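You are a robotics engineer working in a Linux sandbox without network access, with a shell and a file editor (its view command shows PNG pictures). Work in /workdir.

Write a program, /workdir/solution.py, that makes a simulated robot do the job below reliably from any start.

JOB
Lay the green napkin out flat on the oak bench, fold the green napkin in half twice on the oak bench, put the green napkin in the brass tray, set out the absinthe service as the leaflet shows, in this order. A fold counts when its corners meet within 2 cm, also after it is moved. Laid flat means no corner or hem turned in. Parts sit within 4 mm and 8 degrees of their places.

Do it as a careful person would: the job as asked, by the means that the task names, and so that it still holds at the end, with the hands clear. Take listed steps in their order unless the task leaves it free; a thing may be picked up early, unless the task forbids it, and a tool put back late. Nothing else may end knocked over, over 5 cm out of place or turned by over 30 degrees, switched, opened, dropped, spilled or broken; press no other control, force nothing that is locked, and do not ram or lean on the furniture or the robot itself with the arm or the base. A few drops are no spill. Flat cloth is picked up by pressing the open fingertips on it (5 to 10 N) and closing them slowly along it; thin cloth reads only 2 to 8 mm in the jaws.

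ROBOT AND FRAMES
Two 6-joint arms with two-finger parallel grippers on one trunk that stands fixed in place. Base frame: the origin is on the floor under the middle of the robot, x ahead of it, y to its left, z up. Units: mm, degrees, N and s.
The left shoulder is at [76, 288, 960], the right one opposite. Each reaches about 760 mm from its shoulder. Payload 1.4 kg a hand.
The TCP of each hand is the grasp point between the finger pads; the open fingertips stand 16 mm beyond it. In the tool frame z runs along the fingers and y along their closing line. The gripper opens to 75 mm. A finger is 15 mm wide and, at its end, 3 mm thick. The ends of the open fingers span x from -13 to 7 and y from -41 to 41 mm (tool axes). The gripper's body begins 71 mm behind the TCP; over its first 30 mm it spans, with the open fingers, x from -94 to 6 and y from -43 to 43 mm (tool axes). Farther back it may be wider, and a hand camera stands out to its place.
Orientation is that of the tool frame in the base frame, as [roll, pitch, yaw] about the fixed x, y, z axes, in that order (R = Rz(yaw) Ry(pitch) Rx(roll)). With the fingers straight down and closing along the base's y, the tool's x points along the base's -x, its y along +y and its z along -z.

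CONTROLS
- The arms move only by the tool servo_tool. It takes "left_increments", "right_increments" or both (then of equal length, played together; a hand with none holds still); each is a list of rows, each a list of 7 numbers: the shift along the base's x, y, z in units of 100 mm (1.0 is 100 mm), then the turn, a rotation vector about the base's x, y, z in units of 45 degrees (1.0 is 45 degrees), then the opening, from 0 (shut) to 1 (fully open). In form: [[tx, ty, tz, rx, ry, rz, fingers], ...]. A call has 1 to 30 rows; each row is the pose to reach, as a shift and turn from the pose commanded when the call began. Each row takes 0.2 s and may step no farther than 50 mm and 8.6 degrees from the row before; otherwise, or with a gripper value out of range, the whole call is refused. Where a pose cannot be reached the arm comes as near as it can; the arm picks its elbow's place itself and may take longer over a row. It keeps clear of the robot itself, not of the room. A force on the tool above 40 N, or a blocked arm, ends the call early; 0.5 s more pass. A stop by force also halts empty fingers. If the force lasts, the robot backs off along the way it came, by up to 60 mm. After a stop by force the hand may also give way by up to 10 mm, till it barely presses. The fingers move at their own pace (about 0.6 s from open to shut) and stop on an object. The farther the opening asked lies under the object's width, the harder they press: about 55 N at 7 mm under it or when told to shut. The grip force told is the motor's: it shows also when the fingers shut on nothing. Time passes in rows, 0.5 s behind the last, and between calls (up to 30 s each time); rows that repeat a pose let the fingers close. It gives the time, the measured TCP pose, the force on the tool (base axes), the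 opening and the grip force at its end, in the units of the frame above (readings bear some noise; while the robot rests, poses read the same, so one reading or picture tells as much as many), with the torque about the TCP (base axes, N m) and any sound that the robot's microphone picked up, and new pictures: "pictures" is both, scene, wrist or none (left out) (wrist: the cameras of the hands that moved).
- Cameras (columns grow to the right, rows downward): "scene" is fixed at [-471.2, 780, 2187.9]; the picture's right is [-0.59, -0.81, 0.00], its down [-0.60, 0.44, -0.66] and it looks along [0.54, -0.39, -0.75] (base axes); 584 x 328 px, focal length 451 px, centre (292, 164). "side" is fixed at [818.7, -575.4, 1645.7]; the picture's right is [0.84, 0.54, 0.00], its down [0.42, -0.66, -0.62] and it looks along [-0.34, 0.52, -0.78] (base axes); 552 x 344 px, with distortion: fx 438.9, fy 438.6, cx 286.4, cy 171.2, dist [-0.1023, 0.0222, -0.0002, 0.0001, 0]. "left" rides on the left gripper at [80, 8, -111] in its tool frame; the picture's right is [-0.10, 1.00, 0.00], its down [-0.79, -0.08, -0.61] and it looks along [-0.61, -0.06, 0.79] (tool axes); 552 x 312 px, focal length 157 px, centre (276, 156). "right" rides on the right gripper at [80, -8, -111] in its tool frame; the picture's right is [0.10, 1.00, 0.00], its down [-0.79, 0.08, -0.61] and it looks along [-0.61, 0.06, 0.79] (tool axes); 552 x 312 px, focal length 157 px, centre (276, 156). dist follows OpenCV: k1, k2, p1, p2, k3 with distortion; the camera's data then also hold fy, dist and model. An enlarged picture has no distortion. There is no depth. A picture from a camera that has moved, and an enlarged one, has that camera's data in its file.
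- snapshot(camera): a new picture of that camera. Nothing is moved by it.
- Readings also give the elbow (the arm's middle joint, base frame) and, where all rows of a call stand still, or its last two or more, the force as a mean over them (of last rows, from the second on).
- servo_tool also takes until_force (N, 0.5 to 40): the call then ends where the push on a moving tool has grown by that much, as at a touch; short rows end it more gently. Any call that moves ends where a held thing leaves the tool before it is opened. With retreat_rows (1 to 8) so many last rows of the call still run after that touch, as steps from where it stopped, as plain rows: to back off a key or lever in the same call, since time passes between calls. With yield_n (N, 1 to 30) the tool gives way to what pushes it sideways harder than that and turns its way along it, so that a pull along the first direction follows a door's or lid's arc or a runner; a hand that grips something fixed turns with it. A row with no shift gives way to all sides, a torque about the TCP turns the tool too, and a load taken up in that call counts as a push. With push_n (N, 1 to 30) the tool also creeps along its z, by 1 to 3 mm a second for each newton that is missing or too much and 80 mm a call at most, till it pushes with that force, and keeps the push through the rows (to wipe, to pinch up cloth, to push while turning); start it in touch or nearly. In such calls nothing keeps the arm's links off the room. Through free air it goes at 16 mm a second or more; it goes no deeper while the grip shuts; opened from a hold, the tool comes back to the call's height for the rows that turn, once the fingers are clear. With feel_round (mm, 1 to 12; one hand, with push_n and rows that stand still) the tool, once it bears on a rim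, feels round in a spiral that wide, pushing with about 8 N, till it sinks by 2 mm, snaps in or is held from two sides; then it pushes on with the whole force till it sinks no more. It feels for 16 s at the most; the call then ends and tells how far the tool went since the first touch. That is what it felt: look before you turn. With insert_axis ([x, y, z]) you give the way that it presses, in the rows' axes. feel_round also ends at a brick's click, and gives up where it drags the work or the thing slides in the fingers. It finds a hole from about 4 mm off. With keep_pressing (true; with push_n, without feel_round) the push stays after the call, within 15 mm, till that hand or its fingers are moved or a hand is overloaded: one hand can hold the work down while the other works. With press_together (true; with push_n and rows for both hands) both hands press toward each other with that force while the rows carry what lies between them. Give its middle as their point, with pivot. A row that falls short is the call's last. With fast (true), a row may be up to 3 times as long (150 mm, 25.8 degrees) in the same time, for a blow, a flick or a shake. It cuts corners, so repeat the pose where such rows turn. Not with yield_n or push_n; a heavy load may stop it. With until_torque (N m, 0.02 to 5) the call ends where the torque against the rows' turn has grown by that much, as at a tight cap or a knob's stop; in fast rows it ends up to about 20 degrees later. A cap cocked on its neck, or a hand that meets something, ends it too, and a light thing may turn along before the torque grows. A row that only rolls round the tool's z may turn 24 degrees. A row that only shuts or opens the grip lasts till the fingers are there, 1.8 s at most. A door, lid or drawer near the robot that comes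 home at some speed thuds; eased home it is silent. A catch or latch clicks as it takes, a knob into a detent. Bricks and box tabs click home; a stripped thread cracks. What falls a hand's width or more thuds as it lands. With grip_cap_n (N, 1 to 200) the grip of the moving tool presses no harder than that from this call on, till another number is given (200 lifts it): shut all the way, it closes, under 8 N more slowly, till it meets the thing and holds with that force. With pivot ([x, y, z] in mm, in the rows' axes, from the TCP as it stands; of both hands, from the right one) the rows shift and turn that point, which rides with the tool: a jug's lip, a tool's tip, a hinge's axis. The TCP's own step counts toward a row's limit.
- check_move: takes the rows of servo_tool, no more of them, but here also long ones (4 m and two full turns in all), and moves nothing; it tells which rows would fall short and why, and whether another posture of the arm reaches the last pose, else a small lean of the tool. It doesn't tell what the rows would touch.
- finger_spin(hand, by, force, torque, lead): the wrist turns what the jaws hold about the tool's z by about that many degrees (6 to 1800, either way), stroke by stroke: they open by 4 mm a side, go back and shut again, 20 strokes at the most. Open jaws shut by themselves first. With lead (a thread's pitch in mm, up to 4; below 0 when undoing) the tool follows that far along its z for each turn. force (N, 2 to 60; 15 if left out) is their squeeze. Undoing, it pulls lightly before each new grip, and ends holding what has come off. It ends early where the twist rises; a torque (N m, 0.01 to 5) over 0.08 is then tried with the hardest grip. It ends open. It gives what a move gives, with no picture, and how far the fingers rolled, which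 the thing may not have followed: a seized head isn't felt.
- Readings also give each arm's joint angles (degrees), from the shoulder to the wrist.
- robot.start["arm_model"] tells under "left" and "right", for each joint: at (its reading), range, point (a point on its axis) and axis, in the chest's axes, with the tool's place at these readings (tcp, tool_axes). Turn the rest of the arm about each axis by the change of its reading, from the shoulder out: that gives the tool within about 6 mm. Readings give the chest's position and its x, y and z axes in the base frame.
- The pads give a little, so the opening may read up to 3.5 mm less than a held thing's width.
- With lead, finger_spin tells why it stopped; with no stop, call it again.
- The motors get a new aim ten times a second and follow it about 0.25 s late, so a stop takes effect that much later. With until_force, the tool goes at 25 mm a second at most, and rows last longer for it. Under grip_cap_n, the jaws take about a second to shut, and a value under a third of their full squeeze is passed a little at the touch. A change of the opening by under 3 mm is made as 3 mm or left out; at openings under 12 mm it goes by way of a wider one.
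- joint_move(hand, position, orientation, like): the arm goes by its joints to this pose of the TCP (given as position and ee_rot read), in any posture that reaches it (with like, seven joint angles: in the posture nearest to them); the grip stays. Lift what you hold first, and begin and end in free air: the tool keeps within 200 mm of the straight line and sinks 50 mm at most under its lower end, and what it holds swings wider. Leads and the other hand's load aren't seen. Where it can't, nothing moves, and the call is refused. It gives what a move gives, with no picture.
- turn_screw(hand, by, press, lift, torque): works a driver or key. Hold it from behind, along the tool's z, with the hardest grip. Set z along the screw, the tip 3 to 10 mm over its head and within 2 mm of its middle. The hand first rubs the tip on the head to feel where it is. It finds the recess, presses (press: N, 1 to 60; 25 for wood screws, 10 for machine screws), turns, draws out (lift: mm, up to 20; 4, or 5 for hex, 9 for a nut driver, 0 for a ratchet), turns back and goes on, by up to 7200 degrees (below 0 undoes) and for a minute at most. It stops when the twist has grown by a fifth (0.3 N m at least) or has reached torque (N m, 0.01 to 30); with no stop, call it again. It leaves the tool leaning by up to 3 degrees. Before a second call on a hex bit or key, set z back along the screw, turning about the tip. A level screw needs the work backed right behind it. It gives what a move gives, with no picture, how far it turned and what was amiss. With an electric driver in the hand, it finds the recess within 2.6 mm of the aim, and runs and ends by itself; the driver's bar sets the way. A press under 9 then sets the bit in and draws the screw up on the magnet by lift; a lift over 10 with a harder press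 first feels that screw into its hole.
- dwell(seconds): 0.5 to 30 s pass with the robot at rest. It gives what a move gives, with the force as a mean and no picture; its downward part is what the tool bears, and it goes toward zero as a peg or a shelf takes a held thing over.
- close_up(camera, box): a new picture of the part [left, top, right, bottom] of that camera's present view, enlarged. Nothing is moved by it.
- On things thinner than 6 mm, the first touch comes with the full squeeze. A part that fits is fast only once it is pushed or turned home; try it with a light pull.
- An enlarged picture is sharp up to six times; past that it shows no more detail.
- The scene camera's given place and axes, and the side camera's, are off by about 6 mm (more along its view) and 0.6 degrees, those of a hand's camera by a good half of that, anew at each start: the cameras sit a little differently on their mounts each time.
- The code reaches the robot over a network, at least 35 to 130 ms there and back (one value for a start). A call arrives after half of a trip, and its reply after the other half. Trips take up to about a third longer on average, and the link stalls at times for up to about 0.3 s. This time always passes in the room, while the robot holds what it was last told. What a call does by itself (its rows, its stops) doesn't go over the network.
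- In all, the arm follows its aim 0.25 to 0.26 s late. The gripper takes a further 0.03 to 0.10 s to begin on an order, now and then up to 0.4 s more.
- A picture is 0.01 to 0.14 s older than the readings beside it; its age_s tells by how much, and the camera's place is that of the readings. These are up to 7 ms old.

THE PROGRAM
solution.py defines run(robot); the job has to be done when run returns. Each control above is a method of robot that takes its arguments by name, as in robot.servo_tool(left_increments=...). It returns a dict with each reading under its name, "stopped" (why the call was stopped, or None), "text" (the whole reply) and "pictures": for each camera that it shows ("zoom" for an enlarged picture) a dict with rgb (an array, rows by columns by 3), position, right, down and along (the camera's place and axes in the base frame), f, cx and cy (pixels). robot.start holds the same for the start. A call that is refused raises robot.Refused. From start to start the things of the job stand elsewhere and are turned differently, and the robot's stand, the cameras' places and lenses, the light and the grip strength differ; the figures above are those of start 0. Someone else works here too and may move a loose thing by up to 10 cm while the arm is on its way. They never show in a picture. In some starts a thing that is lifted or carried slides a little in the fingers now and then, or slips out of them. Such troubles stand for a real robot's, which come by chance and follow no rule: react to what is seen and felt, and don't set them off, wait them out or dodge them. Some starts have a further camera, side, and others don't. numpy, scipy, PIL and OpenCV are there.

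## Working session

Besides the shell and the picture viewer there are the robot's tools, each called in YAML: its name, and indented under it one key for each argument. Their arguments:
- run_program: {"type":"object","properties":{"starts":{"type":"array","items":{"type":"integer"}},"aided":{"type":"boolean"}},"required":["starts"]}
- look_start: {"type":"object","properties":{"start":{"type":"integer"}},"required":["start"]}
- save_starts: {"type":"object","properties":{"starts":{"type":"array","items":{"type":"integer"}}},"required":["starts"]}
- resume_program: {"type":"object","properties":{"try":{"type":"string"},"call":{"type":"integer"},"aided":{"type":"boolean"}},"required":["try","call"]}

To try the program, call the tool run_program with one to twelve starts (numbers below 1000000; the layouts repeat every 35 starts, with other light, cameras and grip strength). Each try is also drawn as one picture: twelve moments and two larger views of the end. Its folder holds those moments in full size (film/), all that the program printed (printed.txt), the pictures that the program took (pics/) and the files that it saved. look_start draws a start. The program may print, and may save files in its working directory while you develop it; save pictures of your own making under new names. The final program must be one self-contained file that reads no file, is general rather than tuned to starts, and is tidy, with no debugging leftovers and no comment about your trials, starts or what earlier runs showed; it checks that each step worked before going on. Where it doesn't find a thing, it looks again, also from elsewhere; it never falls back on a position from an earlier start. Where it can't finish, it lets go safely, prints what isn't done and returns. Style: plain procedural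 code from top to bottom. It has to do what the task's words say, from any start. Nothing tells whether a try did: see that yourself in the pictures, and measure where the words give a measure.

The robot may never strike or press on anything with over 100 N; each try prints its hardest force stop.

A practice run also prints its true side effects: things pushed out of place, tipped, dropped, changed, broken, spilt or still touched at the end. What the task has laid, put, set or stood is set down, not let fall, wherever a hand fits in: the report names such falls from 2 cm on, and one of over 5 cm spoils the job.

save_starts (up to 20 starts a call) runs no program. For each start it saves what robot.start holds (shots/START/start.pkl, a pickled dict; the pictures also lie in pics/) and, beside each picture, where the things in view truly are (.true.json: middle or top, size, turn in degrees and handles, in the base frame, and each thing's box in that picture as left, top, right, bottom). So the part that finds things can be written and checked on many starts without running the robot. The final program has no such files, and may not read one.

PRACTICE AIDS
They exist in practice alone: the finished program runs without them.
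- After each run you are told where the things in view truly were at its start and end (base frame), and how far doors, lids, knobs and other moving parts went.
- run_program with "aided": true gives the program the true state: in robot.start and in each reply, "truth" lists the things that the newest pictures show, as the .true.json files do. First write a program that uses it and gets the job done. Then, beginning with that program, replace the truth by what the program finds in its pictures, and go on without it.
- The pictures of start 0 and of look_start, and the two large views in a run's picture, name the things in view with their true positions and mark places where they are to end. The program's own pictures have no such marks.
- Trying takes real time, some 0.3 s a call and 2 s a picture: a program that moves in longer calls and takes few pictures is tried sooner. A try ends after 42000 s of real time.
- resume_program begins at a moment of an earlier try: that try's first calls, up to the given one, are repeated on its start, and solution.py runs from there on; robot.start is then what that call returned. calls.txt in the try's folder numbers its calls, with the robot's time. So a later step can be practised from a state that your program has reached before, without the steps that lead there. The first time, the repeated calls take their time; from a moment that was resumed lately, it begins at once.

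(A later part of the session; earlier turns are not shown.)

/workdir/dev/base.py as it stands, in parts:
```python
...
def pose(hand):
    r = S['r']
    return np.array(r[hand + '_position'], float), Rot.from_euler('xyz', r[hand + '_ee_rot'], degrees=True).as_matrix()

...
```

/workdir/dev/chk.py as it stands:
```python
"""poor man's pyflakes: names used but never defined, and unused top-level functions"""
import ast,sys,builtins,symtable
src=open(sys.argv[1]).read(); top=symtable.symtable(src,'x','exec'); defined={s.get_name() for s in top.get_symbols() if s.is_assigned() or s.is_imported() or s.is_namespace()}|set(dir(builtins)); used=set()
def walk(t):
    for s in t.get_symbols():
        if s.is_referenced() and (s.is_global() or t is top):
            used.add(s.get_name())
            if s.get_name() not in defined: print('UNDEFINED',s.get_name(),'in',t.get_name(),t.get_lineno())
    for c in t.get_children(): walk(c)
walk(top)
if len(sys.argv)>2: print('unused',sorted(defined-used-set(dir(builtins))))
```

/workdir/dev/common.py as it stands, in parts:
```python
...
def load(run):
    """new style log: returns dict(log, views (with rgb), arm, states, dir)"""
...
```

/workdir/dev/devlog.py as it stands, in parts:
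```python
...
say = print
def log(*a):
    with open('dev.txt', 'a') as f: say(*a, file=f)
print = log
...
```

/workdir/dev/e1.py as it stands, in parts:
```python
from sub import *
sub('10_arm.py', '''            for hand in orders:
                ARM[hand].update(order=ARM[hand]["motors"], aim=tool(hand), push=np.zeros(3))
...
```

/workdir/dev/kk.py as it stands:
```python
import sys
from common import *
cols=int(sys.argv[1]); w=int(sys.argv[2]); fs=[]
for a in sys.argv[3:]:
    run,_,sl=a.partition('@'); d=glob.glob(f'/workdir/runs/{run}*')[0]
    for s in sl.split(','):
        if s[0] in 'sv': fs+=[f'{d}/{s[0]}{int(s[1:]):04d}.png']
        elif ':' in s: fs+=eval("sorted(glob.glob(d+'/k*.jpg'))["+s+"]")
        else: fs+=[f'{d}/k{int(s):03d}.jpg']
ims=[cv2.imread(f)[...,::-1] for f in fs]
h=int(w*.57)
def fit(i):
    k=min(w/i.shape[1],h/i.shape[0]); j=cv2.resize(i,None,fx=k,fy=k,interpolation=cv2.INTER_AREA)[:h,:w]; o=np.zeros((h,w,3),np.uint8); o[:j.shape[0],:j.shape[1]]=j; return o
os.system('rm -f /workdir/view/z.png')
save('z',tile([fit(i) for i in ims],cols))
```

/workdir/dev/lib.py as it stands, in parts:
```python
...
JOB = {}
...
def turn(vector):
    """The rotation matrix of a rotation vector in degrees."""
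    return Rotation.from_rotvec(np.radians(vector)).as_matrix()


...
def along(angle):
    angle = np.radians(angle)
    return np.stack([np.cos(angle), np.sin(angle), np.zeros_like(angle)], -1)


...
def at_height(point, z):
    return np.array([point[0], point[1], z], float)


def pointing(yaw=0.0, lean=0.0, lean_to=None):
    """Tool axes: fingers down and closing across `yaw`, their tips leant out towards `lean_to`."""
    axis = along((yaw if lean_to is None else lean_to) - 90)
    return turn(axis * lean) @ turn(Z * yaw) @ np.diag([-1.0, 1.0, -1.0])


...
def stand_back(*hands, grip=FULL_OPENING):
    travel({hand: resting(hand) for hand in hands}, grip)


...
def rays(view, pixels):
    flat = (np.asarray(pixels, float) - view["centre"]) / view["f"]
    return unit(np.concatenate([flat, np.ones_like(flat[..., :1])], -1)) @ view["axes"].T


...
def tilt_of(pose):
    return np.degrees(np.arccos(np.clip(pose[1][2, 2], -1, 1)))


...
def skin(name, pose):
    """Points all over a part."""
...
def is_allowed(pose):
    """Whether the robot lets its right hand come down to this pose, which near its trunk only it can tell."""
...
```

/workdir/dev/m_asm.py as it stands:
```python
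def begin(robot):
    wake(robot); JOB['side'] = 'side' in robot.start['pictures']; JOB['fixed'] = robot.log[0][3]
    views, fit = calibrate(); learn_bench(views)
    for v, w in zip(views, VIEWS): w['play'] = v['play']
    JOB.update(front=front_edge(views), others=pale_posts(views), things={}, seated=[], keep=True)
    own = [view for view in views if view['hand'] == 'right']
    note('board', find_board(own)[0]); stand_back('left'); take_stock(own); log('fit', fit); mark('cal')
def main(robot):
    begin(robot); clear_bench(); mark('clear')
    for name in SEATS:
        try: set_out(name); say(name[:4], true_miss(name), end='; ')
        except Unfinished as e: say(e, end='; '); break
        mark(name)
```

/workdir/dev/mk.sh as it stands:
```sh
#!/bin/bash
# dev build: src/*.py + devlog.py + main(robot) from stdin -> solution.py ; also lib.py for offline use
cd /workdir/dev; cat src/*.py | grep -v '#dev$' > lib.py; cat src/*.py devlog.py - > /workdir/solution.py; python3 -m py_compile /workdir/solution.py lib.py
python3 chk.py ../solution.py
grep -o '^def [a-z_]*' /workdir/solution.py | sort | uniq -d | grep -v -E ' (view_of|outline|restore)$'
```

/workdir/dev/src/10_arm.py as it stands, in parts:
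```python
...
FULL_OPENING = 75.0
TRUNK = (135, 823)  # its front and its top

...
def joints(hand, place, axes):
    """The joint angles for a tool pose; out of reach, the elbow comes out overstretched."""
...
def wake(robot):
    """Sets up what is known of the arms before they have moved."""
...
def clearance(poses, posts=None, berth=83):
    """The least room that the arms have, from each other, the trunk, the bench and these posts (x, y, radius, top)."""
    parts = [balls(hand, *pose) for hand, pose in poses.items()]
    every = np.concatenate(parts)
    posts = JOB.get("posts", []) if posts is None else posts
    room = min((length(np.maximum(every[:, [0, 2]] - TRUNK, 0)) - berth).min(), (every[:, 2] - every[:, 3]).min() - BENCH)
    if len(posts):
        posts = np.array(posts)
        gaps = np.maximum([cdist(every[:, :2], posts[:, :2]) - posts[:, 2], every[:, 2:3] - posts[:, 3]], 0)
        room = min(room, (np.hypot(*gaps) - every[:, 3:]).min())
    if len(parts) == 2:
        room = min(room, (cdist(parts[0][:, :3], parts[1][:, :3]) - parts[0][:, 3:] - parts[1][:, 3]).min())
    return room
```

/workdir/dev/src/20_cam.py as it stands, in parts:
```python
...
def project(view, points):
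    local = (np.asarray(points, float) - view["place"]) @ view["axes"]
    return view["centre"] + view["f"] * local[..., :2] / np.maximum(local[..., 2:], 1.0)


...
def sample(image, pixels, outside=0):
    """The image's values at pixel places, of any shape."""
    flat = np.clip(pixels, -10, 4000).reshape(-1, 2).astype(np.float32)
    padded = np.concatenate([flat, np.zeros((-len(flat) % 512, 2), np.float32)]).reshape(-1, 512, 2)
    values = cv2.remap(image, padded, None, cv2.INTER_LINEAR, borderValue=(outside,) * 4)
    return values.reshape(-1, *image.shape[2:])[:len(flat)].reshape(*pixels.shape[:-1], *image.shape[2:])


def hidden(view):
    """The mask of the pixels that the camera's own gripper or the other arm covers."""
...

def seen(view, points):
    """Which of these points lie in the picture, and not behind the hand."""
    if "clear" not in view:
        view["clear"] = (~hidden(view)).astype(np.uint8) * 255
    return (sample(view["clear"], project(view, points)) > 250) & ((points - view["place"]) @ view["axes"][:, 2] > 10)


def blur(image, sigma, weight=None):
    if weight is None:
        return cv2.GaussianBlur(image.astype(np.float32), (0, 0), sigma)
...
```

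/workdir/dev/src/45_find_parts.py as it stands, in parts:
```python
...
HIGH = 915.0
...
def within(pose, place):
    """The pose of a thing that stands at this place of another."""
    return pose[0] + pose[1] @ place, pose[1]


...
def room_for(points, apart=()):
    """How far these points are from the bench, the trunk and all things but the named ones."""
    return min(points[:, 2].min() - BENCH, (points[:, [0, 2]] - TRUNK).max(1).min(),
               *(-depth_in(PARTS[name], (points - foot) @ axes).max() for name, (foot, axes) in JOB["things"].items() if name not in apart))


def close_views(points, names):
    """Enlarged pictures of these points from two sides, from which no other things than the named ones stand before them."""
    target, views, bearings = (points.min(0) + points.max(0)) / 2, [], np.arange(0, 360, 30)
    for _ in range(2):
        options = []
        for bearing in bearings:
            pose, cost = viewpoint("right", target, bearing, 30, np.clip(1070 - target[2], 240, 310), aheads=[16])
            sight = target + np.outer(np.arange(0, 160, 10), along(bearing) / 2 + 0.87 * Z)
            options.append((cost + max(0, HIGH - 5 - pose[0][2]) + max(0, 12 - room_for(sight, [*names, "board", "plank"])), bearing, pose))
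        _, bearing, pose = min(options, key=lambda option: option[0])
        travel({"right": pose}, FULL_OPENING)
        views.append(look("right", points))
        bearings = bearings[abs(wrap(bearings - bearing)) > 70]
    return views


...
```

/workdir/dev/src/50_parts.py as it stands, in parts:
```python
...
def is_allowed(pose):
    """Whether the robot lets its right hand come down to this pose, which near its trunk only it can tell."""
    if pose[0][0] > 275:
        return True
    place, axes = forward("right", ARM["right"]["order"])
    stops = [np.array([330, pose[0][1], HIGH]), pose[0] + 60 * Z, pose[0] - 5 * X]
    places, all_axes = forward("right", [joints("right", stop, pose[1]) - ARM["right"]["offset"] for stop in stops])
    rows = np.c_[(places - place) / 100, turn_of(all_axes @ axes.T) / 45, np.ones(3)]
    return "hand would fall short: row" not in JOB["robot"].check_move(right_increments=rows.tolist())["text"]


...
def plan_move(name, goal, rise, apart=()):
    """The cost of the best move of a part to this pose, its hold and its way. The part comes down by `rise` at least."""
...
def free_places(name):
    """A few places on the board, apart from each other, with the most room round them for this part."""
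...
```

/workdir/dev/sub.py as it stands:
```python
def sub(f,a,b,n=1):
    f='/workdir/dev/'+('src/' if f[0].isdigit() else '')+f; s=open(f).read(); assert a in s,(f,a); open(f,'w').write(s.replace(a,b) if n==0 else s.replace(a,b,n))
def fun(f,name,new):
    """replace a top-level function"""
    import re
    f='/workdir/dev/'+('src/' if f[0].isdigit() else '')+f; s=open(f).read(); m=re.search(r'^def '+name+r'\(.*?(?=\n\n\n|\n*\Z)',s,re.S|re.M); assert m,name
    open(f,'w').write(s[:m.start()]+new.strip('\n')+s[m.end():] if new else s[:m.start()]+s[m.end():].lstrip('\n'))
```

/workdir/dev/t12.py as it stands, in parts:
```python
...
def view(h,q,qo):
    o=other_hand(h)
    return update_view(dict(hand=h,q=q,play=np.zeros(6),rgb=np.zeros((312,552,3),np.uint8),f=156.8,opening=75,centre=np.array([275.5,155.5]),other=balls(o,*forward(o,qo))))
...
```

View /workdir/view/z.png

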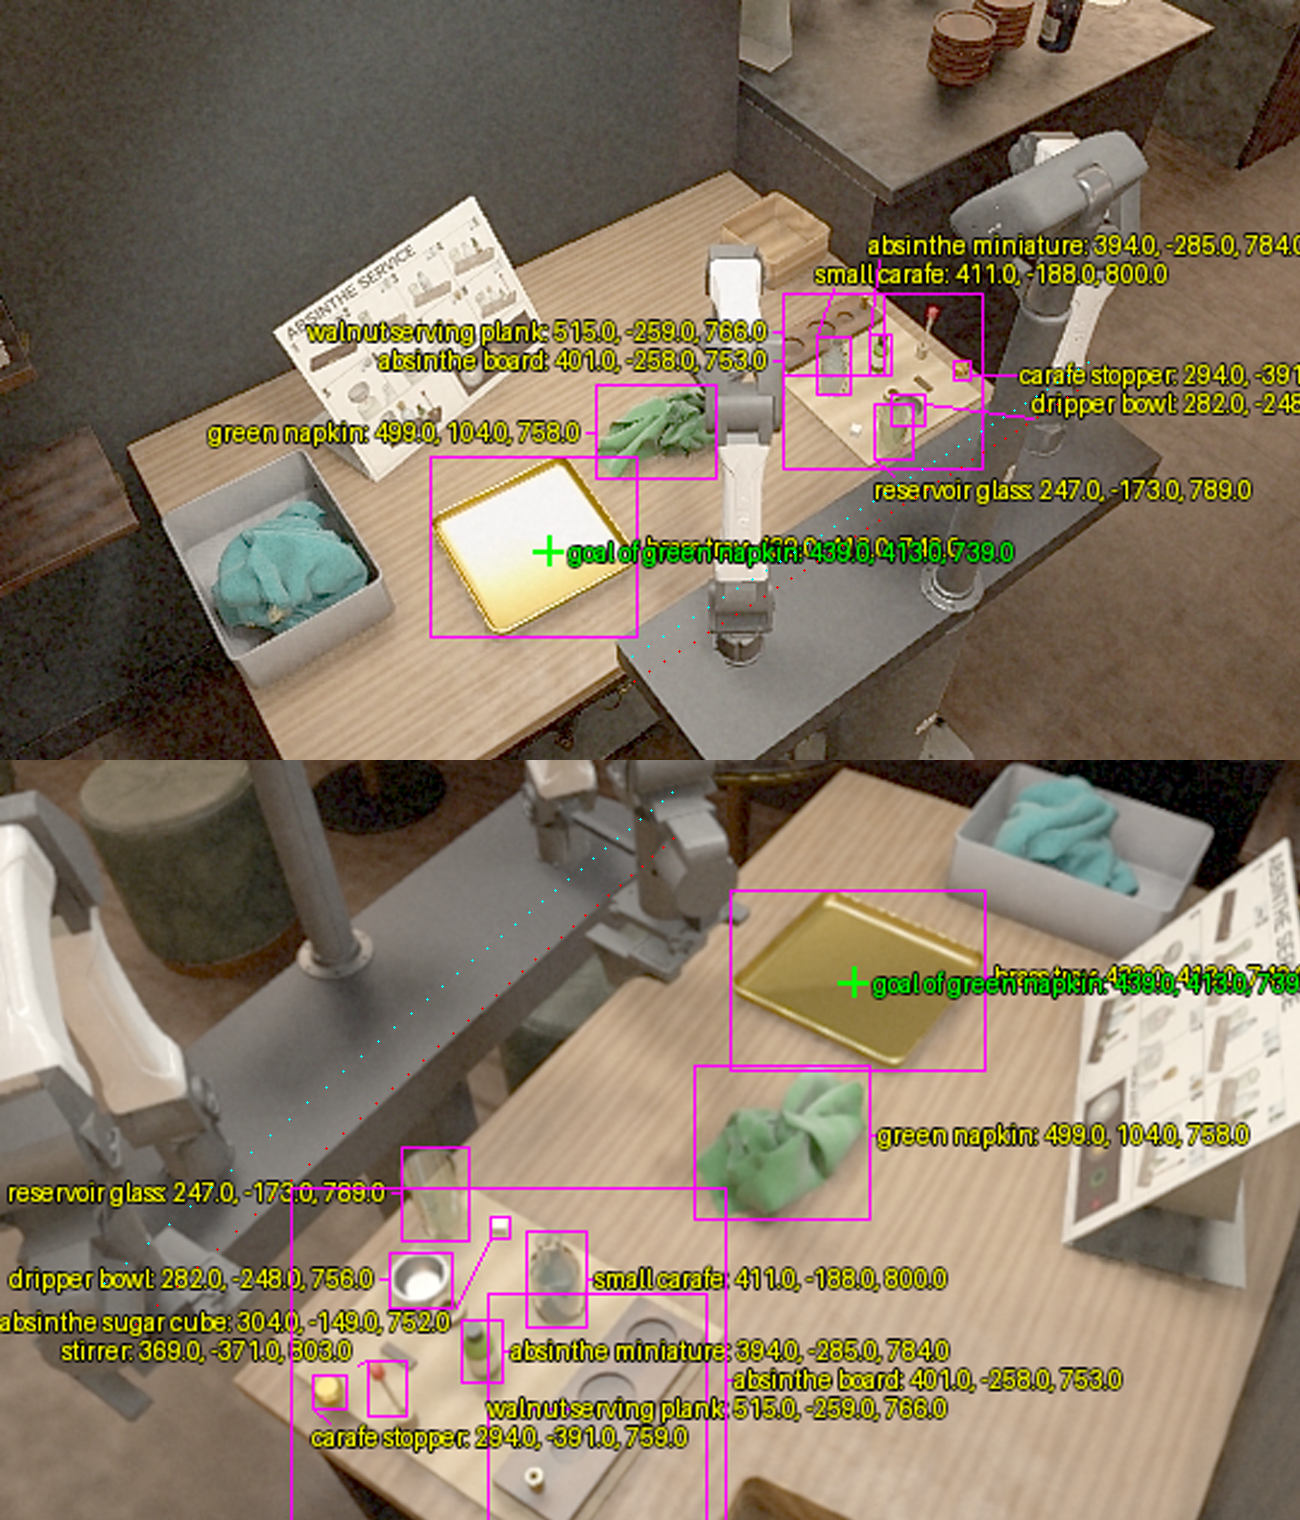

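```bash
cd /workdir/dev; cat > e2.py <<'EOF'
from sub import *
sub('10_arm.py', 'TRUNK = (135, 823)  # its front and its top', 'TRUNK = np.array([172, 866])  # its front and its top')
sub('10_arm.py', 'every[:, [0, 2]] - TRUNK, 0)', 'every[:, [0, 2]] - TRUNK + 40, 0)')
fun('20_cam.py', 'seen', '''
def seen(view, points):
    """Which of these points lie in the picture, and not behind the hand or the trunk."""
    if "clear" not in view:
        view["clear"] = (~hidden(view)).astype(np.uint8) * 255
    ahead, up = TRUNK - view["place"][[0, 2]]
    sight = points - view["place"]
    return (sample(view["clear"], project(view, points)) > 250) & (sight @ view["axes"][:, 2] > 10) & (sight @ (-up, 0, ahead) > 0)
''')
sub('45_find_parts.py', '''            sight = target + np.outer(np.arange(0, 160, 10), along(bearing) / 2 + 0.87 * Z)
            options.append((cost + max(0, HIGH - 5 - pose[0][2]) + max(0, 12 - room_for(sight, [*names, "board", "plank"])), bearing, pose))
''', '''            sight = target + np.outer(np.arange(0, 200, 10), along(bearing) / 2 + 0.87 * Z)
            cost += max(0, 12 - room_for(sight, [*names, "board", "plank"])) + 3 * max(0, 25 - (sight[:, [0, 2]] - TRUNK).max(1).min())
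            options.append((cost + max(0, HIGH - 5 - pose[0][2]) + 3 * max(0, 55 - (pose[0][[0, 2]] - TRUNK).max()), bearing, pose))
''')
sub('50_parts.py', 'if pose[0][0] > 275:', 'if min(pose[0][0], within(pose, -150 * Z)[0][0]) > 285:')
EOF
python e2.py; grep -n "TRUNK" src/*.py; grep -n "plan\|park\|!!\|examine" ../runs/093_start342/dev.txt | cut -c1-230 | head -40
```

```text
src/10_arm.py:13:TRUNK = np.array([172, 866])  # its front and its top
src/10_arm.py:297:    room = min((length(np.maximum(every[:, [0, 2]] - TRUNK + 40, 0)) - berth).min(), (every[:, 2] - every[:, 3]).min() - BENCH)
src/20_cam.py:95:    ahead, up = TRUNK - view["place"][[0, 2]]
src/45_find_parts.py:94:    return min(points[:, 2].min() - BENCH, (points[:, [0, 2]] - TRUNK).max(1).min(),
src/45_find_parts.py:106:            cost += max(0, 12 - room_for(sight, [*names, "board", "plank"])) + 3 * max(0, 25 - (sight[:, [0, 2]] - TRUNK).max(1).min())
src/45_find_parts.py:107:            options.append((cost + max(0, HIGH - 5 - pose[0][2]) + 3 * max(0, 55 - (pose[0][[0, 2]] - TRUNK).max()), bearing, pose))
1:stock glas [ 2.7  3.8 -0.3] t0/0 [0.63, 0.15] cara [ 1.1  6.9 -0.6] t0/0 [0.5, 0.39, 0.16] mini [ 0.7  3.6 -1.2] t0/0 [0.69, 0.28, 0.22] bowl [-1.2  6.  -1.6] t0/0 [0.78, 0.24] cube [ 2.   5.2 -2.3] t0/0 [0.52, 0.38, 0.27] stop 
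4:examine glass [0.9 3.1 0.9] t0/0 0.59
5:examine carafe [0.2 6.4 0.7] t0/0 0.68
6:examine stopper [-1.8  5.2  2.8] t178/180 0.62
7:== park stopper 240 [ 330. -202.  757.] 90 right lean 49 body->123 cam->-56 q=[ 69.  64.  86.  64. 127. -43.] right lean 40 body->-90 cam->-90 q=[  8.  16. 135.  23.  50. -79.]
9:!! call 65 None ["right hand out of reach, approached as far as the arm can: row 2 (row 2: the arm would meet the robot's body; short by 4.0 mm and 0.0 degrees)"]
11:examine stopper [-1.4  7.2  1.1] t178/180 0.63
12:== park stopper 256 [ 330. -202.  757.] 90 right lean 49 body->123 cam->-56 q=[ 70.  65.  85.  64. 127. -43.] right lean 40 body->-90 cam->-90 q=[  8.  16. 135.  23.  50. -79.]
15:examine stopper [-1.6  6.9  1.4] t179/180 0.64
16:== park stopper 213 [ 333. -331.  757.] 90 right lean 40 body->-75 cam->103 q=[ 20.  40. 135.   2.  50.  98.] right lean 50 body->90 cam->90 q=[ 11.  18. 125.  50. 139. 107.]
19:examine stopper [-3.1  5.1  2.1] t179/180 0.60
20:== park stopper 232 [ 330. -202.  757.] 90 right lean 50 body->125 cam->-53 q=[ 70.  64.  88.  62. 129. -44.] right lean 40 body->-90 cam->-90 q=[  8.  16. 135.  23.  50. -79.]
21:!! call 106 None ["right hand out of reach, approached as far as the arm can: row 4 (row 4: the arm would meet the robot's body; short by 9.0 mm and 1.0 degrees)"]
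22:!! call 107 None ["right hand out of reach, approached as far as the arm can: row 1 (row 1: the arm would meet the robot's body; short by 8.0 mm and 2.0 degrees)"]
23:!! call 108 None ["right hand out of reach, approached as far as the arm can: row 1 (row 1: the arm would meet the robot's body; short by 9.0 mm and 3.0 degrees)"]
24:!! call 109 None ["right hand out of reach, approached as far as the arm can: row 1 (row 1: the arm would meet the robot's body; short by 9.0 mm and 3.0 degrees)"]
26:!! call 111 None ["right hand out of reach, approached as far as the arm can: row 1 (row 1: the arm would meet the robot's body; short by 20.0 mm and 3.0 degrees)"]
29:examine plank [2.7 7.7 1.2] t0/0 0.58
30:examine glass [ 3.   5.6 -0.5] t2/0 0.56
31:== plan glass 7 right lean 20 body->-165 cam->-165 q=[-22.  -9. 151.  22.  78. -35.] right lean 20 body->-164 cam->-164 q=[16. 37. 62. 62. 90. -0.] 955
34:examine plank [ 3.5  8.3 -1.1] t0/0 0.57
35:examine glass [4.1 7.  0.5] t0/0 0.64
36:== plan glass 7 right lean 20 body->-165 cam->-165 q=[-21.  -9. 151.  22.  78. -35.] right lean 20 body->-164 cam->-164 q=[16. 37. 62. 61. 90. -0.] 953
39:examine plank [ 3.6  8.  -1.6] t0/0 0.56
40:examine glass [4.3 6.9 0.3] t0/0 0.66
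41:== plan glass 7 right lean 20 body->-165 cam->-165 q=[-21.  -9. 151.  22.  78. -35.] right lean 20 body->-164 cam->-164 q=[16. 37. 62. 61. 90. -0.] 952
44:examine plank [ 3.4  8.  -1.3] t0/0 0.56
45:examine glass [4.  7.1 0.6] t1/0 0.65
46:== plan glass 7 right lean 20 body->-165 cam->-165 q=[-21.  -9. 151.  22.  78. -35.] right lean 20 body->-164 cam->-164 q=[16. 37. 62. 61. 90. -0.] 953
49:examine plank [ 3.3  8.2 -1.3] t0/0 0.56
50:examine glass [ 4.4  6.6 -0. ] t1/0 0.64
51:== plan glass 7 right lean 20 body->-165 cam->-165 q=[-21.  -9. 151.  22.  78. -35.] right lean 20 body->-164 cam->-164 q=[16. 37. 62. 61. 90. -0.] 953
54:examine plank [ 3.3  8.  -1.7] t0/0 0.56
55:examine glass [4.2 7.2 0.6] t0/0 0.64
56:== plan glass 7 right lean 20 body->-165 cam->-165 q=[-21.  -9. 151.  22.  78. -35.] right lean 20 body->-164 cam->-164 q=[16. 37. 62. 61. 90. -0.] 952
59:examine plank [ 3.3  8.3 -0.9] t0/0 0.56
60:examine glass [4.3 7.  0.2] t0/0 0.64
61:== plan glass 7 right lean 20 body->-165 cam->-165 q=[-21.  -9. 151.  22.  78. -35.] right lean 20 body->-164 cam->-164 q=[16. 37. 62. 61. 90. -0.] 953
```

```bash
cd /workdir/dev; cat t43.py; cat > e3.py <<'EOF'
from sub import *
fun('50_parts.py', 'plan_parking', '''
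def plan_parking(name):
    """A goal on the board, with the cost, hold and way of the move: upright, or else lying crosswise, as it can best be stood up."""
    places, tilt = free_places(name), tilt_of(JOB["things"][name])
    best = None, np.inf, None, None
    for axes in [STILL] + [turn(bearing * Z) @ turn(np.interp(tilt, (120, 170), (90, 112)) * Y) for bearing in (90, -90) if tilt > 45]:
        points = skin(name, (0 * Z, axes))
        for goal in ((place - at_height(points.mean(0), points[:, 2].min()), axes) for place in places):
            if best[1] > 35 + tilt_of(goal) and room_for(skin(name, goal), [name, "board"]) > 4:
                cost, hold, way = plan_move(name, goal, 40)
                best = min(best, (goal, cost + tilt_of(goal), hold, way), key=lambda plan: plan[1])
    return best
''')
EOF
python e3.py; ./mk.sh < m_asm.py; time python t43.py 27 30 15 13 2>&1 | cut -c1-250
```

```text
import sys,time,fake,common,numpy as np
S=fake.load(); globals().update({k:v for k,v in S.__dict__.items() if k not in('print','__name__')})
for n in map(int,sys.argv[1:]):
  for flip in (0,180):
    r=S.Logged(fake.Robot(S,n)); S.wake(r); JOB.update(others=[],things={},seated=[]); T=r.truth; odd=False
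    for k,m in NAMES.items():
        t=T[m]; c=np.array(t['centre'],float)
        if t['tilt']>45 and k!='cube': R=turn((t['yaw']+flip)*Z)@turn(t['tilt']*Y); note(k,(c-R[:,2]*extent(k)[1]/2,R)); odd=True
        else: note(k,(at_height(c,t['foot_top_z'][0]),turn(t['yaw']*Z)))
    if flip and not odd: continue
    out=[]; t0=time.time(); foot,axes=JOB['things']['board']
    for k in SEATS:
        for _ in range(3):
            if ((skin(k,JOB['things'][k])-foot)@axes)[:,0].min()>-140 and tilt_of(JOB['things'][k])<45: break
            note(k,squared(k,JOB['things'][k])); g,c,h,w=plan_parking(k); out.append(f'P{k[:3]}({heading(JOB["things"][k][1][:,2]):.0f}) {c:.0f}'+(f' t{tilt_of(g):.0f} l{180-tilt_of(h):.0f}>{180-tilt_of(w[1]):.0f}' if h else ''))
            if not h: break
            note(k,g)
    for k in SEATS:
        b,_,sink=SEATS[k]; c,h,w=plan_move(k,seat_of(k),sink+36,[b,'glass']*(k=='cube')); out.append(f'{c:.0f}'); JOB['seated'].append(k); note(k,seat_of(k))
    print(n,*out,f'{time.time()-t0:.0f}s',flush=True)
27 Psto(121) 164 t112 l40>28 Psto(90) 100 t90 l22>0 Psto(90) 64 t0 l40>50 7 1 1 13 37 7 2 24s
27 Psto(-59) 164 t112 l40>28 Psto(90) 100 t90 l22>0 Psto(90) 64 t0 l40>50 7 1 1 13 37 7 2 24s
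30 1 1 6 37 25 7 1 7s
15 Pgla(-166) 23 t0 l37>50 Pmin(-179) inf 1 1 inf 13 13 13 1 8s
15 Pgla(14) 101 t90 l3>0 Pgla(90) 19 t0 l50>40 Pmin(1) 29 t0 l20>70 1 1 1 13 13 13 1 10s
13 1 1 3 13 7 7 1 7s
real	1m21.501s
user	1m21.601s
sys	0m0.040s
```

run_program:
  starts: [324,330,342,345]
  aided: true

```text
start 324: the program ran to its end; ended at 584 s after 303 calls; force stops 0; side effects: none; picture: runs/095_start324/film.png
truly, at the start (base frame, mm): green napkin middle [499.0, 154.0, 758.0], its own corners [[436.0, 165.0, 736.0], [488.0, 46.0, 736.0], [492.0, 159.0, 806.0], [510.0, 276.0, 736.0]], 18% lying open; oak bench top [587.0, 270.0, 735.0], turned -90.0 degrees; linen tray top [419.0, 517.0, 739.0], turned -100.0 degrees; walnut serving plank middle [503.0, -206.0, 766.0], turned -88.0 degrees; reservoir glass middle [273.0, -221.0, 789.0], turned -71.0 degrees; small carafe middle [397.0, -163.0, 800.0], turned 52.0 degrees; absinthe miniature middle [409.0, -300.0, 784.0], turned -5.0 degrees; dripper bowl middle [314.0, -70.0, 754.0], turned -103.0 degrees; absinthe sugar cube middle [224.0, -132.0, 752.0], turned -5.0 degrees; carafe stopper middle [268.0, -304.0, 759.0], turned 106.0 degrees; stirrer middle [363.0, -326.0, 803.0], turned -88.0 degrees; absinthe board middle [388.0, -211.0, 753.0], turned -88.0 degrees
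truly, at the end (base frame, mm): green napkin middle [499.0, 154.0, 758.0], its own corners [[436.0, 165.0, 736.0], [488.0, 46.0, 736.0], [492.0, 159.0, 806.0], [510.0, 276.0, 736.0]], 18% lying open; oak bench top [587.0, 270.0, 735.0], turned -90.0 degrees; linen tray top [419.0, 517.0, 739.0], turned -100.0 degrees; walnut serving plank middle [503.0, -206.0, 766.0], turned -88.0 degrees; reservoir glass middle [502.0, -127.0, 797.0], turned -67.0 degrees; small carafe middle [503.0, -200.0, 808.0], turned 55.0 degrees; absinthe miniature middle [505.0, -258.0, 792.0], turned -1.0 degrees; dripper bowl middle [502.0, -126.0, 843.0], turned -72.0 degrees; absinthe sugar cube middle [503.0, -124.0, 842.0], turned -96.0 degrees; carafe stopper middle [268.0, -304.0, 759.0], turned 106.0 degrees; stirrer middle [363.0, -326.0, 803.0], turned -88.0 degrees; absinthe board middle [388.0, -211.0, 753.0], turned -88.0 degrees; brass tray middle [419.0, 517.0, 746.0], turned -100.0 degrees; small wooden bin middle [800.0, -213.0, 772.0], turned -62.0 degrees
glas [1 1 0]t0; cara [0 0 0]t0; mini [0 0 0]t0; bowl [0 1 0]t0; there is no way to take the cube;

start 330: the program ran to its end; ended at 188 s after 125 calls; force stops 0; side effects: none; picture: runs/095_start330/film.png
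truly, at the start (base frame, mm): green napkin middle [449.0, 4.0, 758.0], its own corners [[386.0, 15.0, 736.0], [438.0, -104.0, 736.0], [442.0, 9.0, 806.0], [460.0, 126.0, 736.0]], 18% lying open; oak bench top [537.0, 120.0, 735.0], turned -90.0 degrees; linen tray top [352.0, 366.0, 739.0], turned -99.0 degrees; walnut serving plank middle [484.0, -396.0, 766.0], turned 90.0 degrees; reservoir glass middle [411.0, -159.0, 761.0], turned -166.0 degrees; small carafe middle [348.0, -381.0, 800.0], turned 120.0 degrees; absinthe miniature middle [199.0, -177.0, 750.0], turned -179.0 degrees; dripper bowl middle [270.0, -280.0, 756.0], turned -90.0 degrees; absinthe sugar cube middle [204.0, -309.0, 752.0], turned -35.0 degrees; carafe stopper middle [210.0, -396.0, 759.0], turned 121.0 degrees; stirrer middle [315.0, -479.0, 804.0], turned -90.0 degrees; absinthe board middle [345.0, -365.0, 753.0], turned -90.0 degrees; small wooden bin middle [668.0, -365.0, 772.0], turned -58.0 degrees; brass tray middle [352.0, 366.0, 746.0], turned -99.0 degrees
truly, at the end (base frame, mm): green napkin middle [449.0, 4.0, 755.0], its own corners [[385.0, 14.0, 736.0], [435.0, -103.0, 736.0], [451.0, 23.0, 802.0], [460.0, 126.0, 736.0]], 19% lying open; oak bench top [537.0, 120.0, 735.0], turned -90.0 degrees; linen tray top [352.0, 366.0, 739.0], turned -99.0 degrees; walnut serving plank middle [484.0, -396.0, 766.0], turned 90.0 degrees; reservoir glass middle [362.0, -292.0, 789.0], turned 106.0 degrees; small carafe middle [348.0, -381.0, 800.0], turned 120.0 degrees; absinthe miniature middle [199.0, -177.0, 750.0], turned -179.0 degrees; dripper bowl middle [270.0, -280.0, 756.0], turned -90.0 degrees; absinthe sugar cube middle [204.0, -309.0, 752.0], turned -35.0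 degrees; carafe stopper middle [210.0, -396.0, 759.0], turned 121.0 degrees; stirrer middle [315.0, -479.0, 804.0], turned -90.0 degrees; absinthe board middle [345.0, -365.0, 753.0], turned -90.0 degrees; brass tray middle [352.0, 366.0, 746.0], turned -99.0 degrees; small wooden bin middle [668.0, -365.0, 772.0], turned -58.0 degrees; teal t-shirt middle [533.0, 644.0, 783.0], its own corners (two of the hem, then the upper outer ends) [[541.0, 550.0, 743.0], [513.0, 654.0, 741.0], [662.0, 564.0, 751.0], [473.0, 575.0, 740.0]], the middle of its top edge [565.0, 755.0, 743.0], 12% lying open
lear_bench(); mark('clear')
                  ~~~~~~~~~~~^^
  File "solution.py", line 2401, in clear_bench
    park(name)
    ~~~~^^^^^^
  File "solution.py", line 2353, in park
    raise Unfinished(f"there is no way to take the {name}")
<run_path>.Unfinished: there is no way to take the miniature

start 342: the program ran to its end; ended at 522 s after 291 calls; force stops 0; side effects: none; picture: runs/095_start342/film.png
truly, at the start (base frame, mm): green napkin middle [499.0, 104.0, 758.0], its own corners [[436.0, 115.0, 736.0], [488.0, -4.0, 736.0], [492.0, 109.0, 806.0], [510.0, 226.0, 736.0]], 18% lying open; oak bench top [587.0, 220.0, 735.0], turned -90.0 degrees; linen tray top [421.0, 426.0, 739.0], turned -103.0 degrees; walnut serving plank middle [515.0, -254.0, 766.0], turned -89.0 degrees; reservoir glass middle [260.0, -373.0, 789.0], turned -162.0 degrees; small carafe middle [414.0, -246.0, 800.0], turned -89.0 degrees; absinthe miniature middle [252.0, -254.0, 784.0], turned -124.0 degrees; dripper bowl middle [408.0, -168.0, 756.0], turned -14.0 degrees; absinthe sugar cube middle [353.0, -321.0, 752.0], turned -43.0 degrees; carafe stopper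 middle [285.0, -72.0, 750.0], turned 121.0 degrees; stirrer middle [372.0, -370.0, 803.0], turned -89.0 degrees; absinthe board middle [400.0, -256.0, 753.0], turned -89.0 degrees; brass tray middle [421.0, 426.0, 746.0], turned -103.0 degrees
truly, at the end (base frame, mm): green napkin middle [499.0, 104.0, 758.0], its own corners [[436.0, 115.0, 736.0], [488.0, -4.0, 736.0], [492.0, 109.0, 806.0], [510.0, 226.0, 736.0]], 18% lying open; oak bench top [587.0, 220.0, 735.0], turned -90.0 degrees; linen tray top [421.0, 426.0, 739.0], turned -103.0 degrees; walnut serving plank middle [515.0, -254.0, 766.0], turned -89.0 degrees; reservoir glass middle [514.0, -176.0, 797.0], turned -160.0 degrees; small carafe middle [515.0, -249.0, 808.0], turned -88.0 degrees; absinthe miniature middle [515.0, -306.0, 792.0], turned -123.0 degrees; dripper bowl middle [513.0, -176.0, 843.0], turned -13.0 degrees; absinthe sugar cube middle [519.0, -176.0, 842.0], turned -3.0 degrees; carafe stopper middle [324.0, -211.0, 757.0], turned -115.0 degrees; stirrer middle [371.0, -370.0, 803.0], turned -89.0 degrees; absinthe board middle [400.0, -256.0, 753.0], turned -89.0 degrees; brass tray middle [421.0, 426.0, 746.0], turned -103.0 degrees; small wooden bin middle [759.0, -266.0, 772.0], turned -53.0 degrees
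glas [0 0 0]t0; cara [ 0 -1  0]t0; mini [-1  0  0]t0; bowl [0 0 0]t0; there is no way to take the cube;

start 345: the program ran to its end; ended at 597 s after 311 calls; force stops 0; side effects: none; picture: runs/095_start345/film.png
truly, at the start (base frame, mm): green napkin middle [451.0, 54.0, 758.0], its own corners [[386.0, 65.0, 736.0], [438.0, -54.0, 736.0], [450.0, 75.0, 801.0], [472.0, 169.0, 738.0]], 18% lying open; oak bench top [537.0, 170.0, 735.0], turned -90.0 degrees; linen tray top [368.0, 274.0, 739.0], turned -71.0 degrees; walnut serving plank middle [471.0, -315.0, 766.0], turned -91.0 degrees; reservoir glass middle [326.0, -209.0, 789.0], turned -71.0 degrees; small carafe middle [359.0, -363.0, 800.0], turned -89.0 degrees; absinthe miniature middle [281.0, -425.0, 784.0], turned -91.0 degrees; dripper bowl middle [207.0, -414.0, 756.0], turned -19.0 degrees; absinthe sugar cube middle [196.0, -277.0, 752.0], turned 18.0 degrees; carafe stopper middle [245.0, -206.0, 759.0], turned 0.0 degrees; stirrer middle [325.0, -427.0, 803.0], turned -91.0 degrees; absinthe board middle [356.0, -314.0, 753.0], turned -91.0 degrees; brass tray middle [368.0, 274.0, 746.0], turned -71.0 degrees
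truly, at the end (base frame, mm): green napkin middle [451.0, 54.0, 758.0], its own corners [[386.0, 65.0, 736.0], [438.0, -54.0, 736.0], [450.0, 75.0, 801.0], [472.0, 169.0, 738.0]], 18% lying open; oak bench top [537.0, 170.0, 735.0], turned -90.0 degrees; linen tray top [368.0, 274.0, 739.0], turned -71.0 degrees; walnut serving plank middle [471.0, -315.0, 766.0], turned -91.0 degrees; reservoir glass middle [472.0, -237.0, 797.0], turned -74.0 degrees; small carafe middle [470.0, -309.0, 808.0], turned -92.0 degrees; absinthe miniature middle [469.0, -368.0, 792.0], turned -94.0 degrees; dripper bowl middle [207.0, -414.0, 756.0], turned -19.0 degrees; absinthe sugar cube middle [196.0, -277.0, 752.0], turned 18.0 degrees; carafe stopper middle [245.0, -206.0, 759.0], turned 0.0 degrees; stirrer middle [325.0, -427.0, 803.0], turned -91.0 degrees; absinthe board middle [356.0, -314.0, 753.0], turned -91.0 degrees; brass tray middle [368.0, 274.0, 746.0], turned -71.0 degrees
glas [0 0 0]t0; cara [-1  0  0]t0; mini [-1 -1  0]t0; the bowl did not go into its seat;
```

```bash
cd /workdir/dev; for s in 324 342; do sed -n '/mark bowl/,$p' ../runs/095_start$s/dev.txt | cut -c1-200; done; tail -12 ../runs/095_start345/dev.txt | cut -c1-200; python kk.py 4 330 095_start324@-8: 095_start345@-4: 095_start330@-2:
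```

```text
== mark bowl call 257 t=501.6 real 511
examine cube [8.2 1.5 1.1] t3/0 0.61
== plan cube 7 right lean 10 body->-3 cam->177 q=[ 34.  28. 126.  33.  84.  37.] right lean 10 body->-86 cam->94 q=[ 14.  47.  61.  70.  80. 100.] 889
   seen [0.4 2.8 0. ] 0.59
shut #271 t=529.5 right p=[ 229.7 -129.1  765.3] miss=[-1.3 -1.4 -1.2] r=0.4 F=[-0.2, 0.6, -0.2] open=15.7 gf=12.6
   held [-2.1  0.1  1.7] 0.46 [ 9.   7.2 -1.8] t3/1
   base [1.1 0.  0. ] 0.59 [ 9.2  6.7 -2.1] t0/0
   hover [ 0.9 -2.6  0.6] 0.2
   hover [ 1.3 -0.1  1.9] 0.3
   TRUE cube hover [ 1 -1  6]t3y1
   down [2.3 0.9 1.8] [0.0, -0.4, 3.7]
   TRUE cube down [2 1 1]t3y1
open #289 t=559.8 right p=[ 511.9 -113.5  857. ] miss=[-0.2  1.4  0.9] r=0.6 F=[-0.4, -0.9, 3.4] open=24.3 gf=0.1
seated? cube [0.6 2.  0.4] 8.0 0.44
   TRUE cube end [1 2 0]t0y-8
examine plank [8.8 6.6 4.7] t0/0 0.44
examine cube [ 8.8  7.4 -1.8] t2/0 0.80
== plan cube 999
== park cube 999
== mark bowl call 241 t=431.9 real 448
examine cube [ 1.2  4.5 -1.2] t0/0 0.67
== plan cube 41 right lean 40 body->139 cam->139 q=[  9.  18. 152. -18. 120.  43.] right lean 40 body->-178 cam->-178 q=[ 19.  22. 106.  13. 101.  14.] 885
   seen [1. 0. 0.] 0.41
shut #256 t=463.3 right p=[ 348.6 -310.3  760. ] miss=[-0.9  0.3  0. ] r=0.3 F=[0.1, 0.3, 1.7] open=15.6 gf=11.4
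   held [ 2.4 -0.1 -2.6] 0.57 [-0.6  7.5 -1.4] t11/0
   base [2.6 0.  0. ] 0.48 [ 2.   7.2 -2.1] t0/0
   hover [2.1 0.4 1.2] 0.3
   hover [ 0.7 -1.1  1.6] 0.1
   TRUE cube hover [ 3 -1  4]t11y0
   down [2.9 1.1 2.5] [0.5, 0.4, 1.5]
   TRUE cube down [7 0 0]t12y0
open #273 t=490.1 right p=[ 512.9 -167.3  850.9] miss=[1.2 0.6 1.1] r=0.5 F=[-0.6, 0.3, 0.5] open=24.8 gf=0.2
seated? cube [5.3 0.4 0. ] 3.0 0.5
   TRUE cube end [6 0 0]t0y-4
examine plank [-0.7  6.7  0.2] t0/0 0.55
examine cube [ 0.1  7.7 -1.5] t1/0 0.78
seated? cube [5.3 0.4 0. ] 4.0 0.5
   TRUE cube end [6 0 0]t0y-4
== plan cube 999
== park cube 999
   seen [0. 0. 0.] 0.0
open #275 t=525.5 right p=[ 182.6 -418.4  800.6] miss=[-0.7  0.4  0.4] r=0.4 F=[1.2, -0.4, 0.0] open=74.8 gf=0.0
examine plank [-15.2 -15.3   1.3] t0/0 0.51
examine bowl [-20.9  -4.7   0.7] t1/0 0.83
== plan bowl 129 right lean 0 body->-180 cam->180 q=[-35.   9. 150.  21.  90. -35.] right lean 0 body->-180 cam->177 q=[ 6. 40. 62. 77. 90.  9.] 926
   seen [0. 0. 0.] 0.0
open #290 t=554.1 right p=[ 183.8 -419.5  801.1] miss=[ 0.7 -0.9  0.3] r=0.4 F=[0.9, -0.9, -0.2] open=74.8 gf=0.1
examine plank [-15.4 -15.3   1.1] t0/0 0.51
examine bowl [-21.   -4.9   1. ] t1/0 0.81
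== plan bowl 131 right lean 0 body->-180 cam->-180 q=[-35.   9. 150.  21.  90. -36.] right lean 0 body->-180 cam->177 q=[ 6. 40. 62. 77. 90.  9.] 926
   seen [0. 0. 0.] 0.0
open #309 t=593.1 right p=[ 183.1 -418.4  800.5] miss=[ 0.   0.5 -0.5] r=0.7 F=[-0.4, 0.7, 0.8] open=74.8 gf=0.0
```

View /workdir/view/z.png

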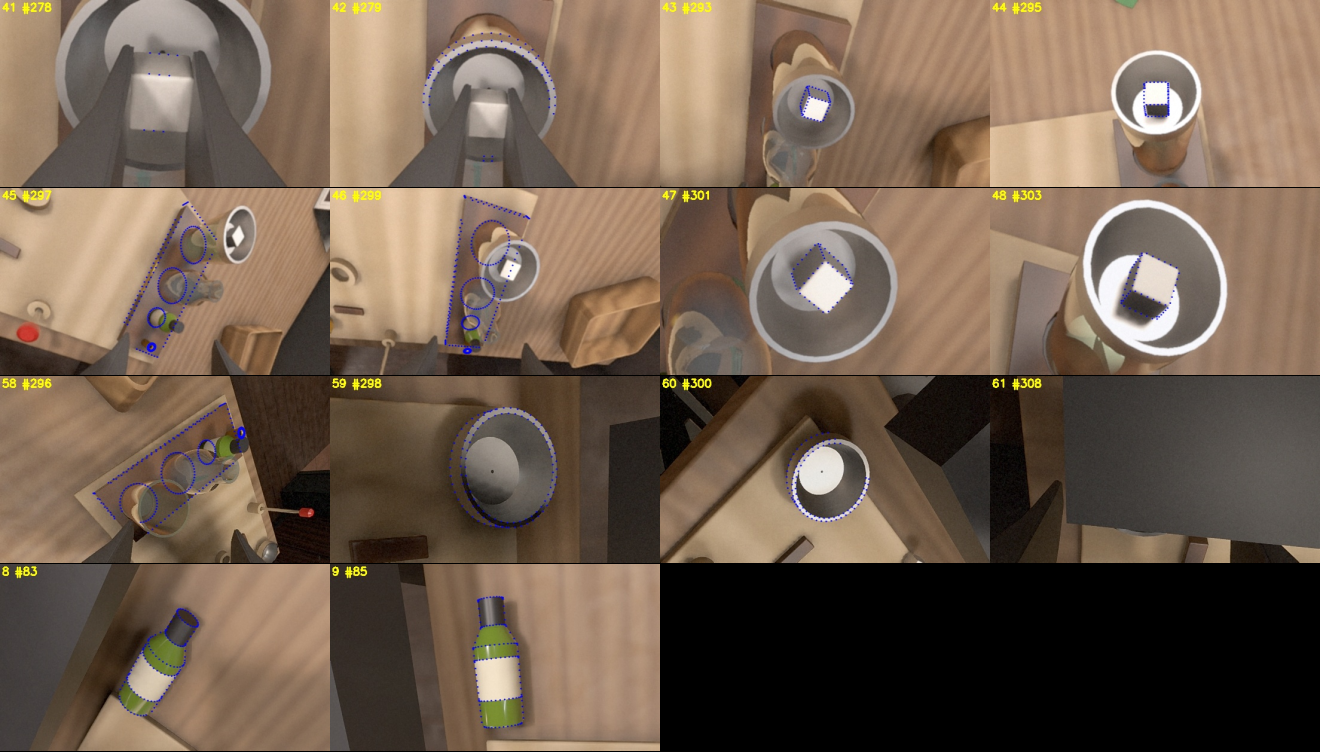

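```bash
cd /workdir/dev; cat > t50.py <<'EOF'
from common import *
import pickle, lib as S
L=[]
for run,n,px in (('345',298,(280,95)),('345',308,(150,153)),('345',300,(250,45)),('330',85,(43,30)),('330',83,(88,50))):
    d=pickle.load(open(f'/workdir/runs/095_start{run}/log.pkl','rb')); k,v=[(k,v) for k,v in enumerate(d['views']) if v['n']==n][0]
    im=cv2.imread(f'/workdir/runs/095_start{run}/v{k:04d}.png'); s=max(im.shape[1]/330,im.shape[0]/188)
    r=S.rays(v,np.array(px)*s); p=v['place']; print(run,n,p.round(),r.round(2),[(z,round(p[0]+r[0]/r[2]*(z-p[2]))) for z in (800,823,845,865,890)])
EOF
python t50.py
```

```text
345 298 [ 336. -416. 1021.] [-0.65  0.01 -0.76] [(800, 145), (823, 165), (845, 184), (865, 201), (890, 223)]
345 308 [ 107. -424.  907.] [ 0.6   0.02 -0.8 ] [(800, 187), (823, 170), (845, 153), (865, 138), (890, 119)]
345 300 [ 185. -572. 1024.] [-0.21  0.53 -0.82] [(800, 128), (823, 134), (845, 139), (865, 144), (890, 151)]
330 85 [ 361. -178. 1022.] [-0.69  0.14 -0.71] [(800, 148), (823, 170), (845, 192), (865, 211), (890, 235)]
330 83 [ 203.  -23. 1020.] [-0.19 -0.5  -0.85] [(800, 155), (823, 160), (845, 165), (865, 169), (890, 175)]
```

```bash
cd /workdir/dev; cat ../runs/095_start330/dev.txt | cut -c1-200 | head -20; cat > m_x.py <<'EOF'
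def main(robot):
    import re
    wake(robot); stand_back('left', 'right')
    for y in (-177,):
      for camside in (90, -90):
        for lean in (-35, -20, 0, 20, 40):
            row = []
            for roll in (0, 10, 20, 30):
                axes = turn(roll * Y) @ pointing(camside + 180, lean)
                best = None
                for x in range(250, 149, -10):
                    if not is_allowed((np.array([x + 5., y, 757]), axes)): break
                    best = x
                row.append(best)
            say('cam', camside, 'lean', lean, row, joints('right', np.array([200., y, 757]), axes).round())
EOF
./mk.sh < m_x.py
```

```text
stock glas [ 6.6 -4.  -2.3] t87/87 [0.44, 0.43, 0.26] cara [ 4.5 -5.7 -0.7] t0/0 [0.47, 0.38, 0.31] mini [ 6.1 -3.4 -0.8] t91/90 [0.48, 0.36, 0.24] bowl [ 5.5 -5.5 -5.3] t0/0 [0.83, 0.44, 0.28] cube [
fit 0.9222614840989399
== mark cal call 49 t=91.9 real 136
examine glass [ 6.9 -4.5 -3.7] t86/87 0.51
== park glass 24 [ 370. -296.  742.] 0 right lean 26 body->100 cam->-80 q=[ 39.  56.  82.  56. 112. -58.] right lean 60 body->150 cam->150 q=[ 19.  -5. 160. -23. 131.  30.]
   seen [-1.2  2.6  0. ] 0.4
shut #60 t=132.8 right p=[ 411.5 -133.5  767.4] miss=[-0.2  0.2 -0.4] r=0.1 F=[-0.3, 0.0, 1.5] open=54.7 gf=30.6
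   held [-0.  0.  0.] 0.0 [ 9.6 -5.2 -1.1] t1/1
open #71 t=154.4 right p=[ 364.3 -292.3  816.5] miss=[-0.2  0.1  0.1] r=0.2 F=[-0.2, -0.4, 0.2] open=63.7 gf=0.2
examine glass [ 4.1 -4.6 -0.5] t0/0 0.66
examine carafe [ 3.1 -5.5 -0.1] t1/0 0.68
examine miniature [ 4.4 -3.   1.5] t90/90 0.58
== park miniature 999
Traceback (most recent call last):
  File "solution.py", line 2456, in run
    main(robot)
    ~~~~^^^^^^^
  File "solution.py", line 2561, in main
    begin(robot); clear_bench(); mark('clear')
                  ~~~~~~~~~~~^^
```

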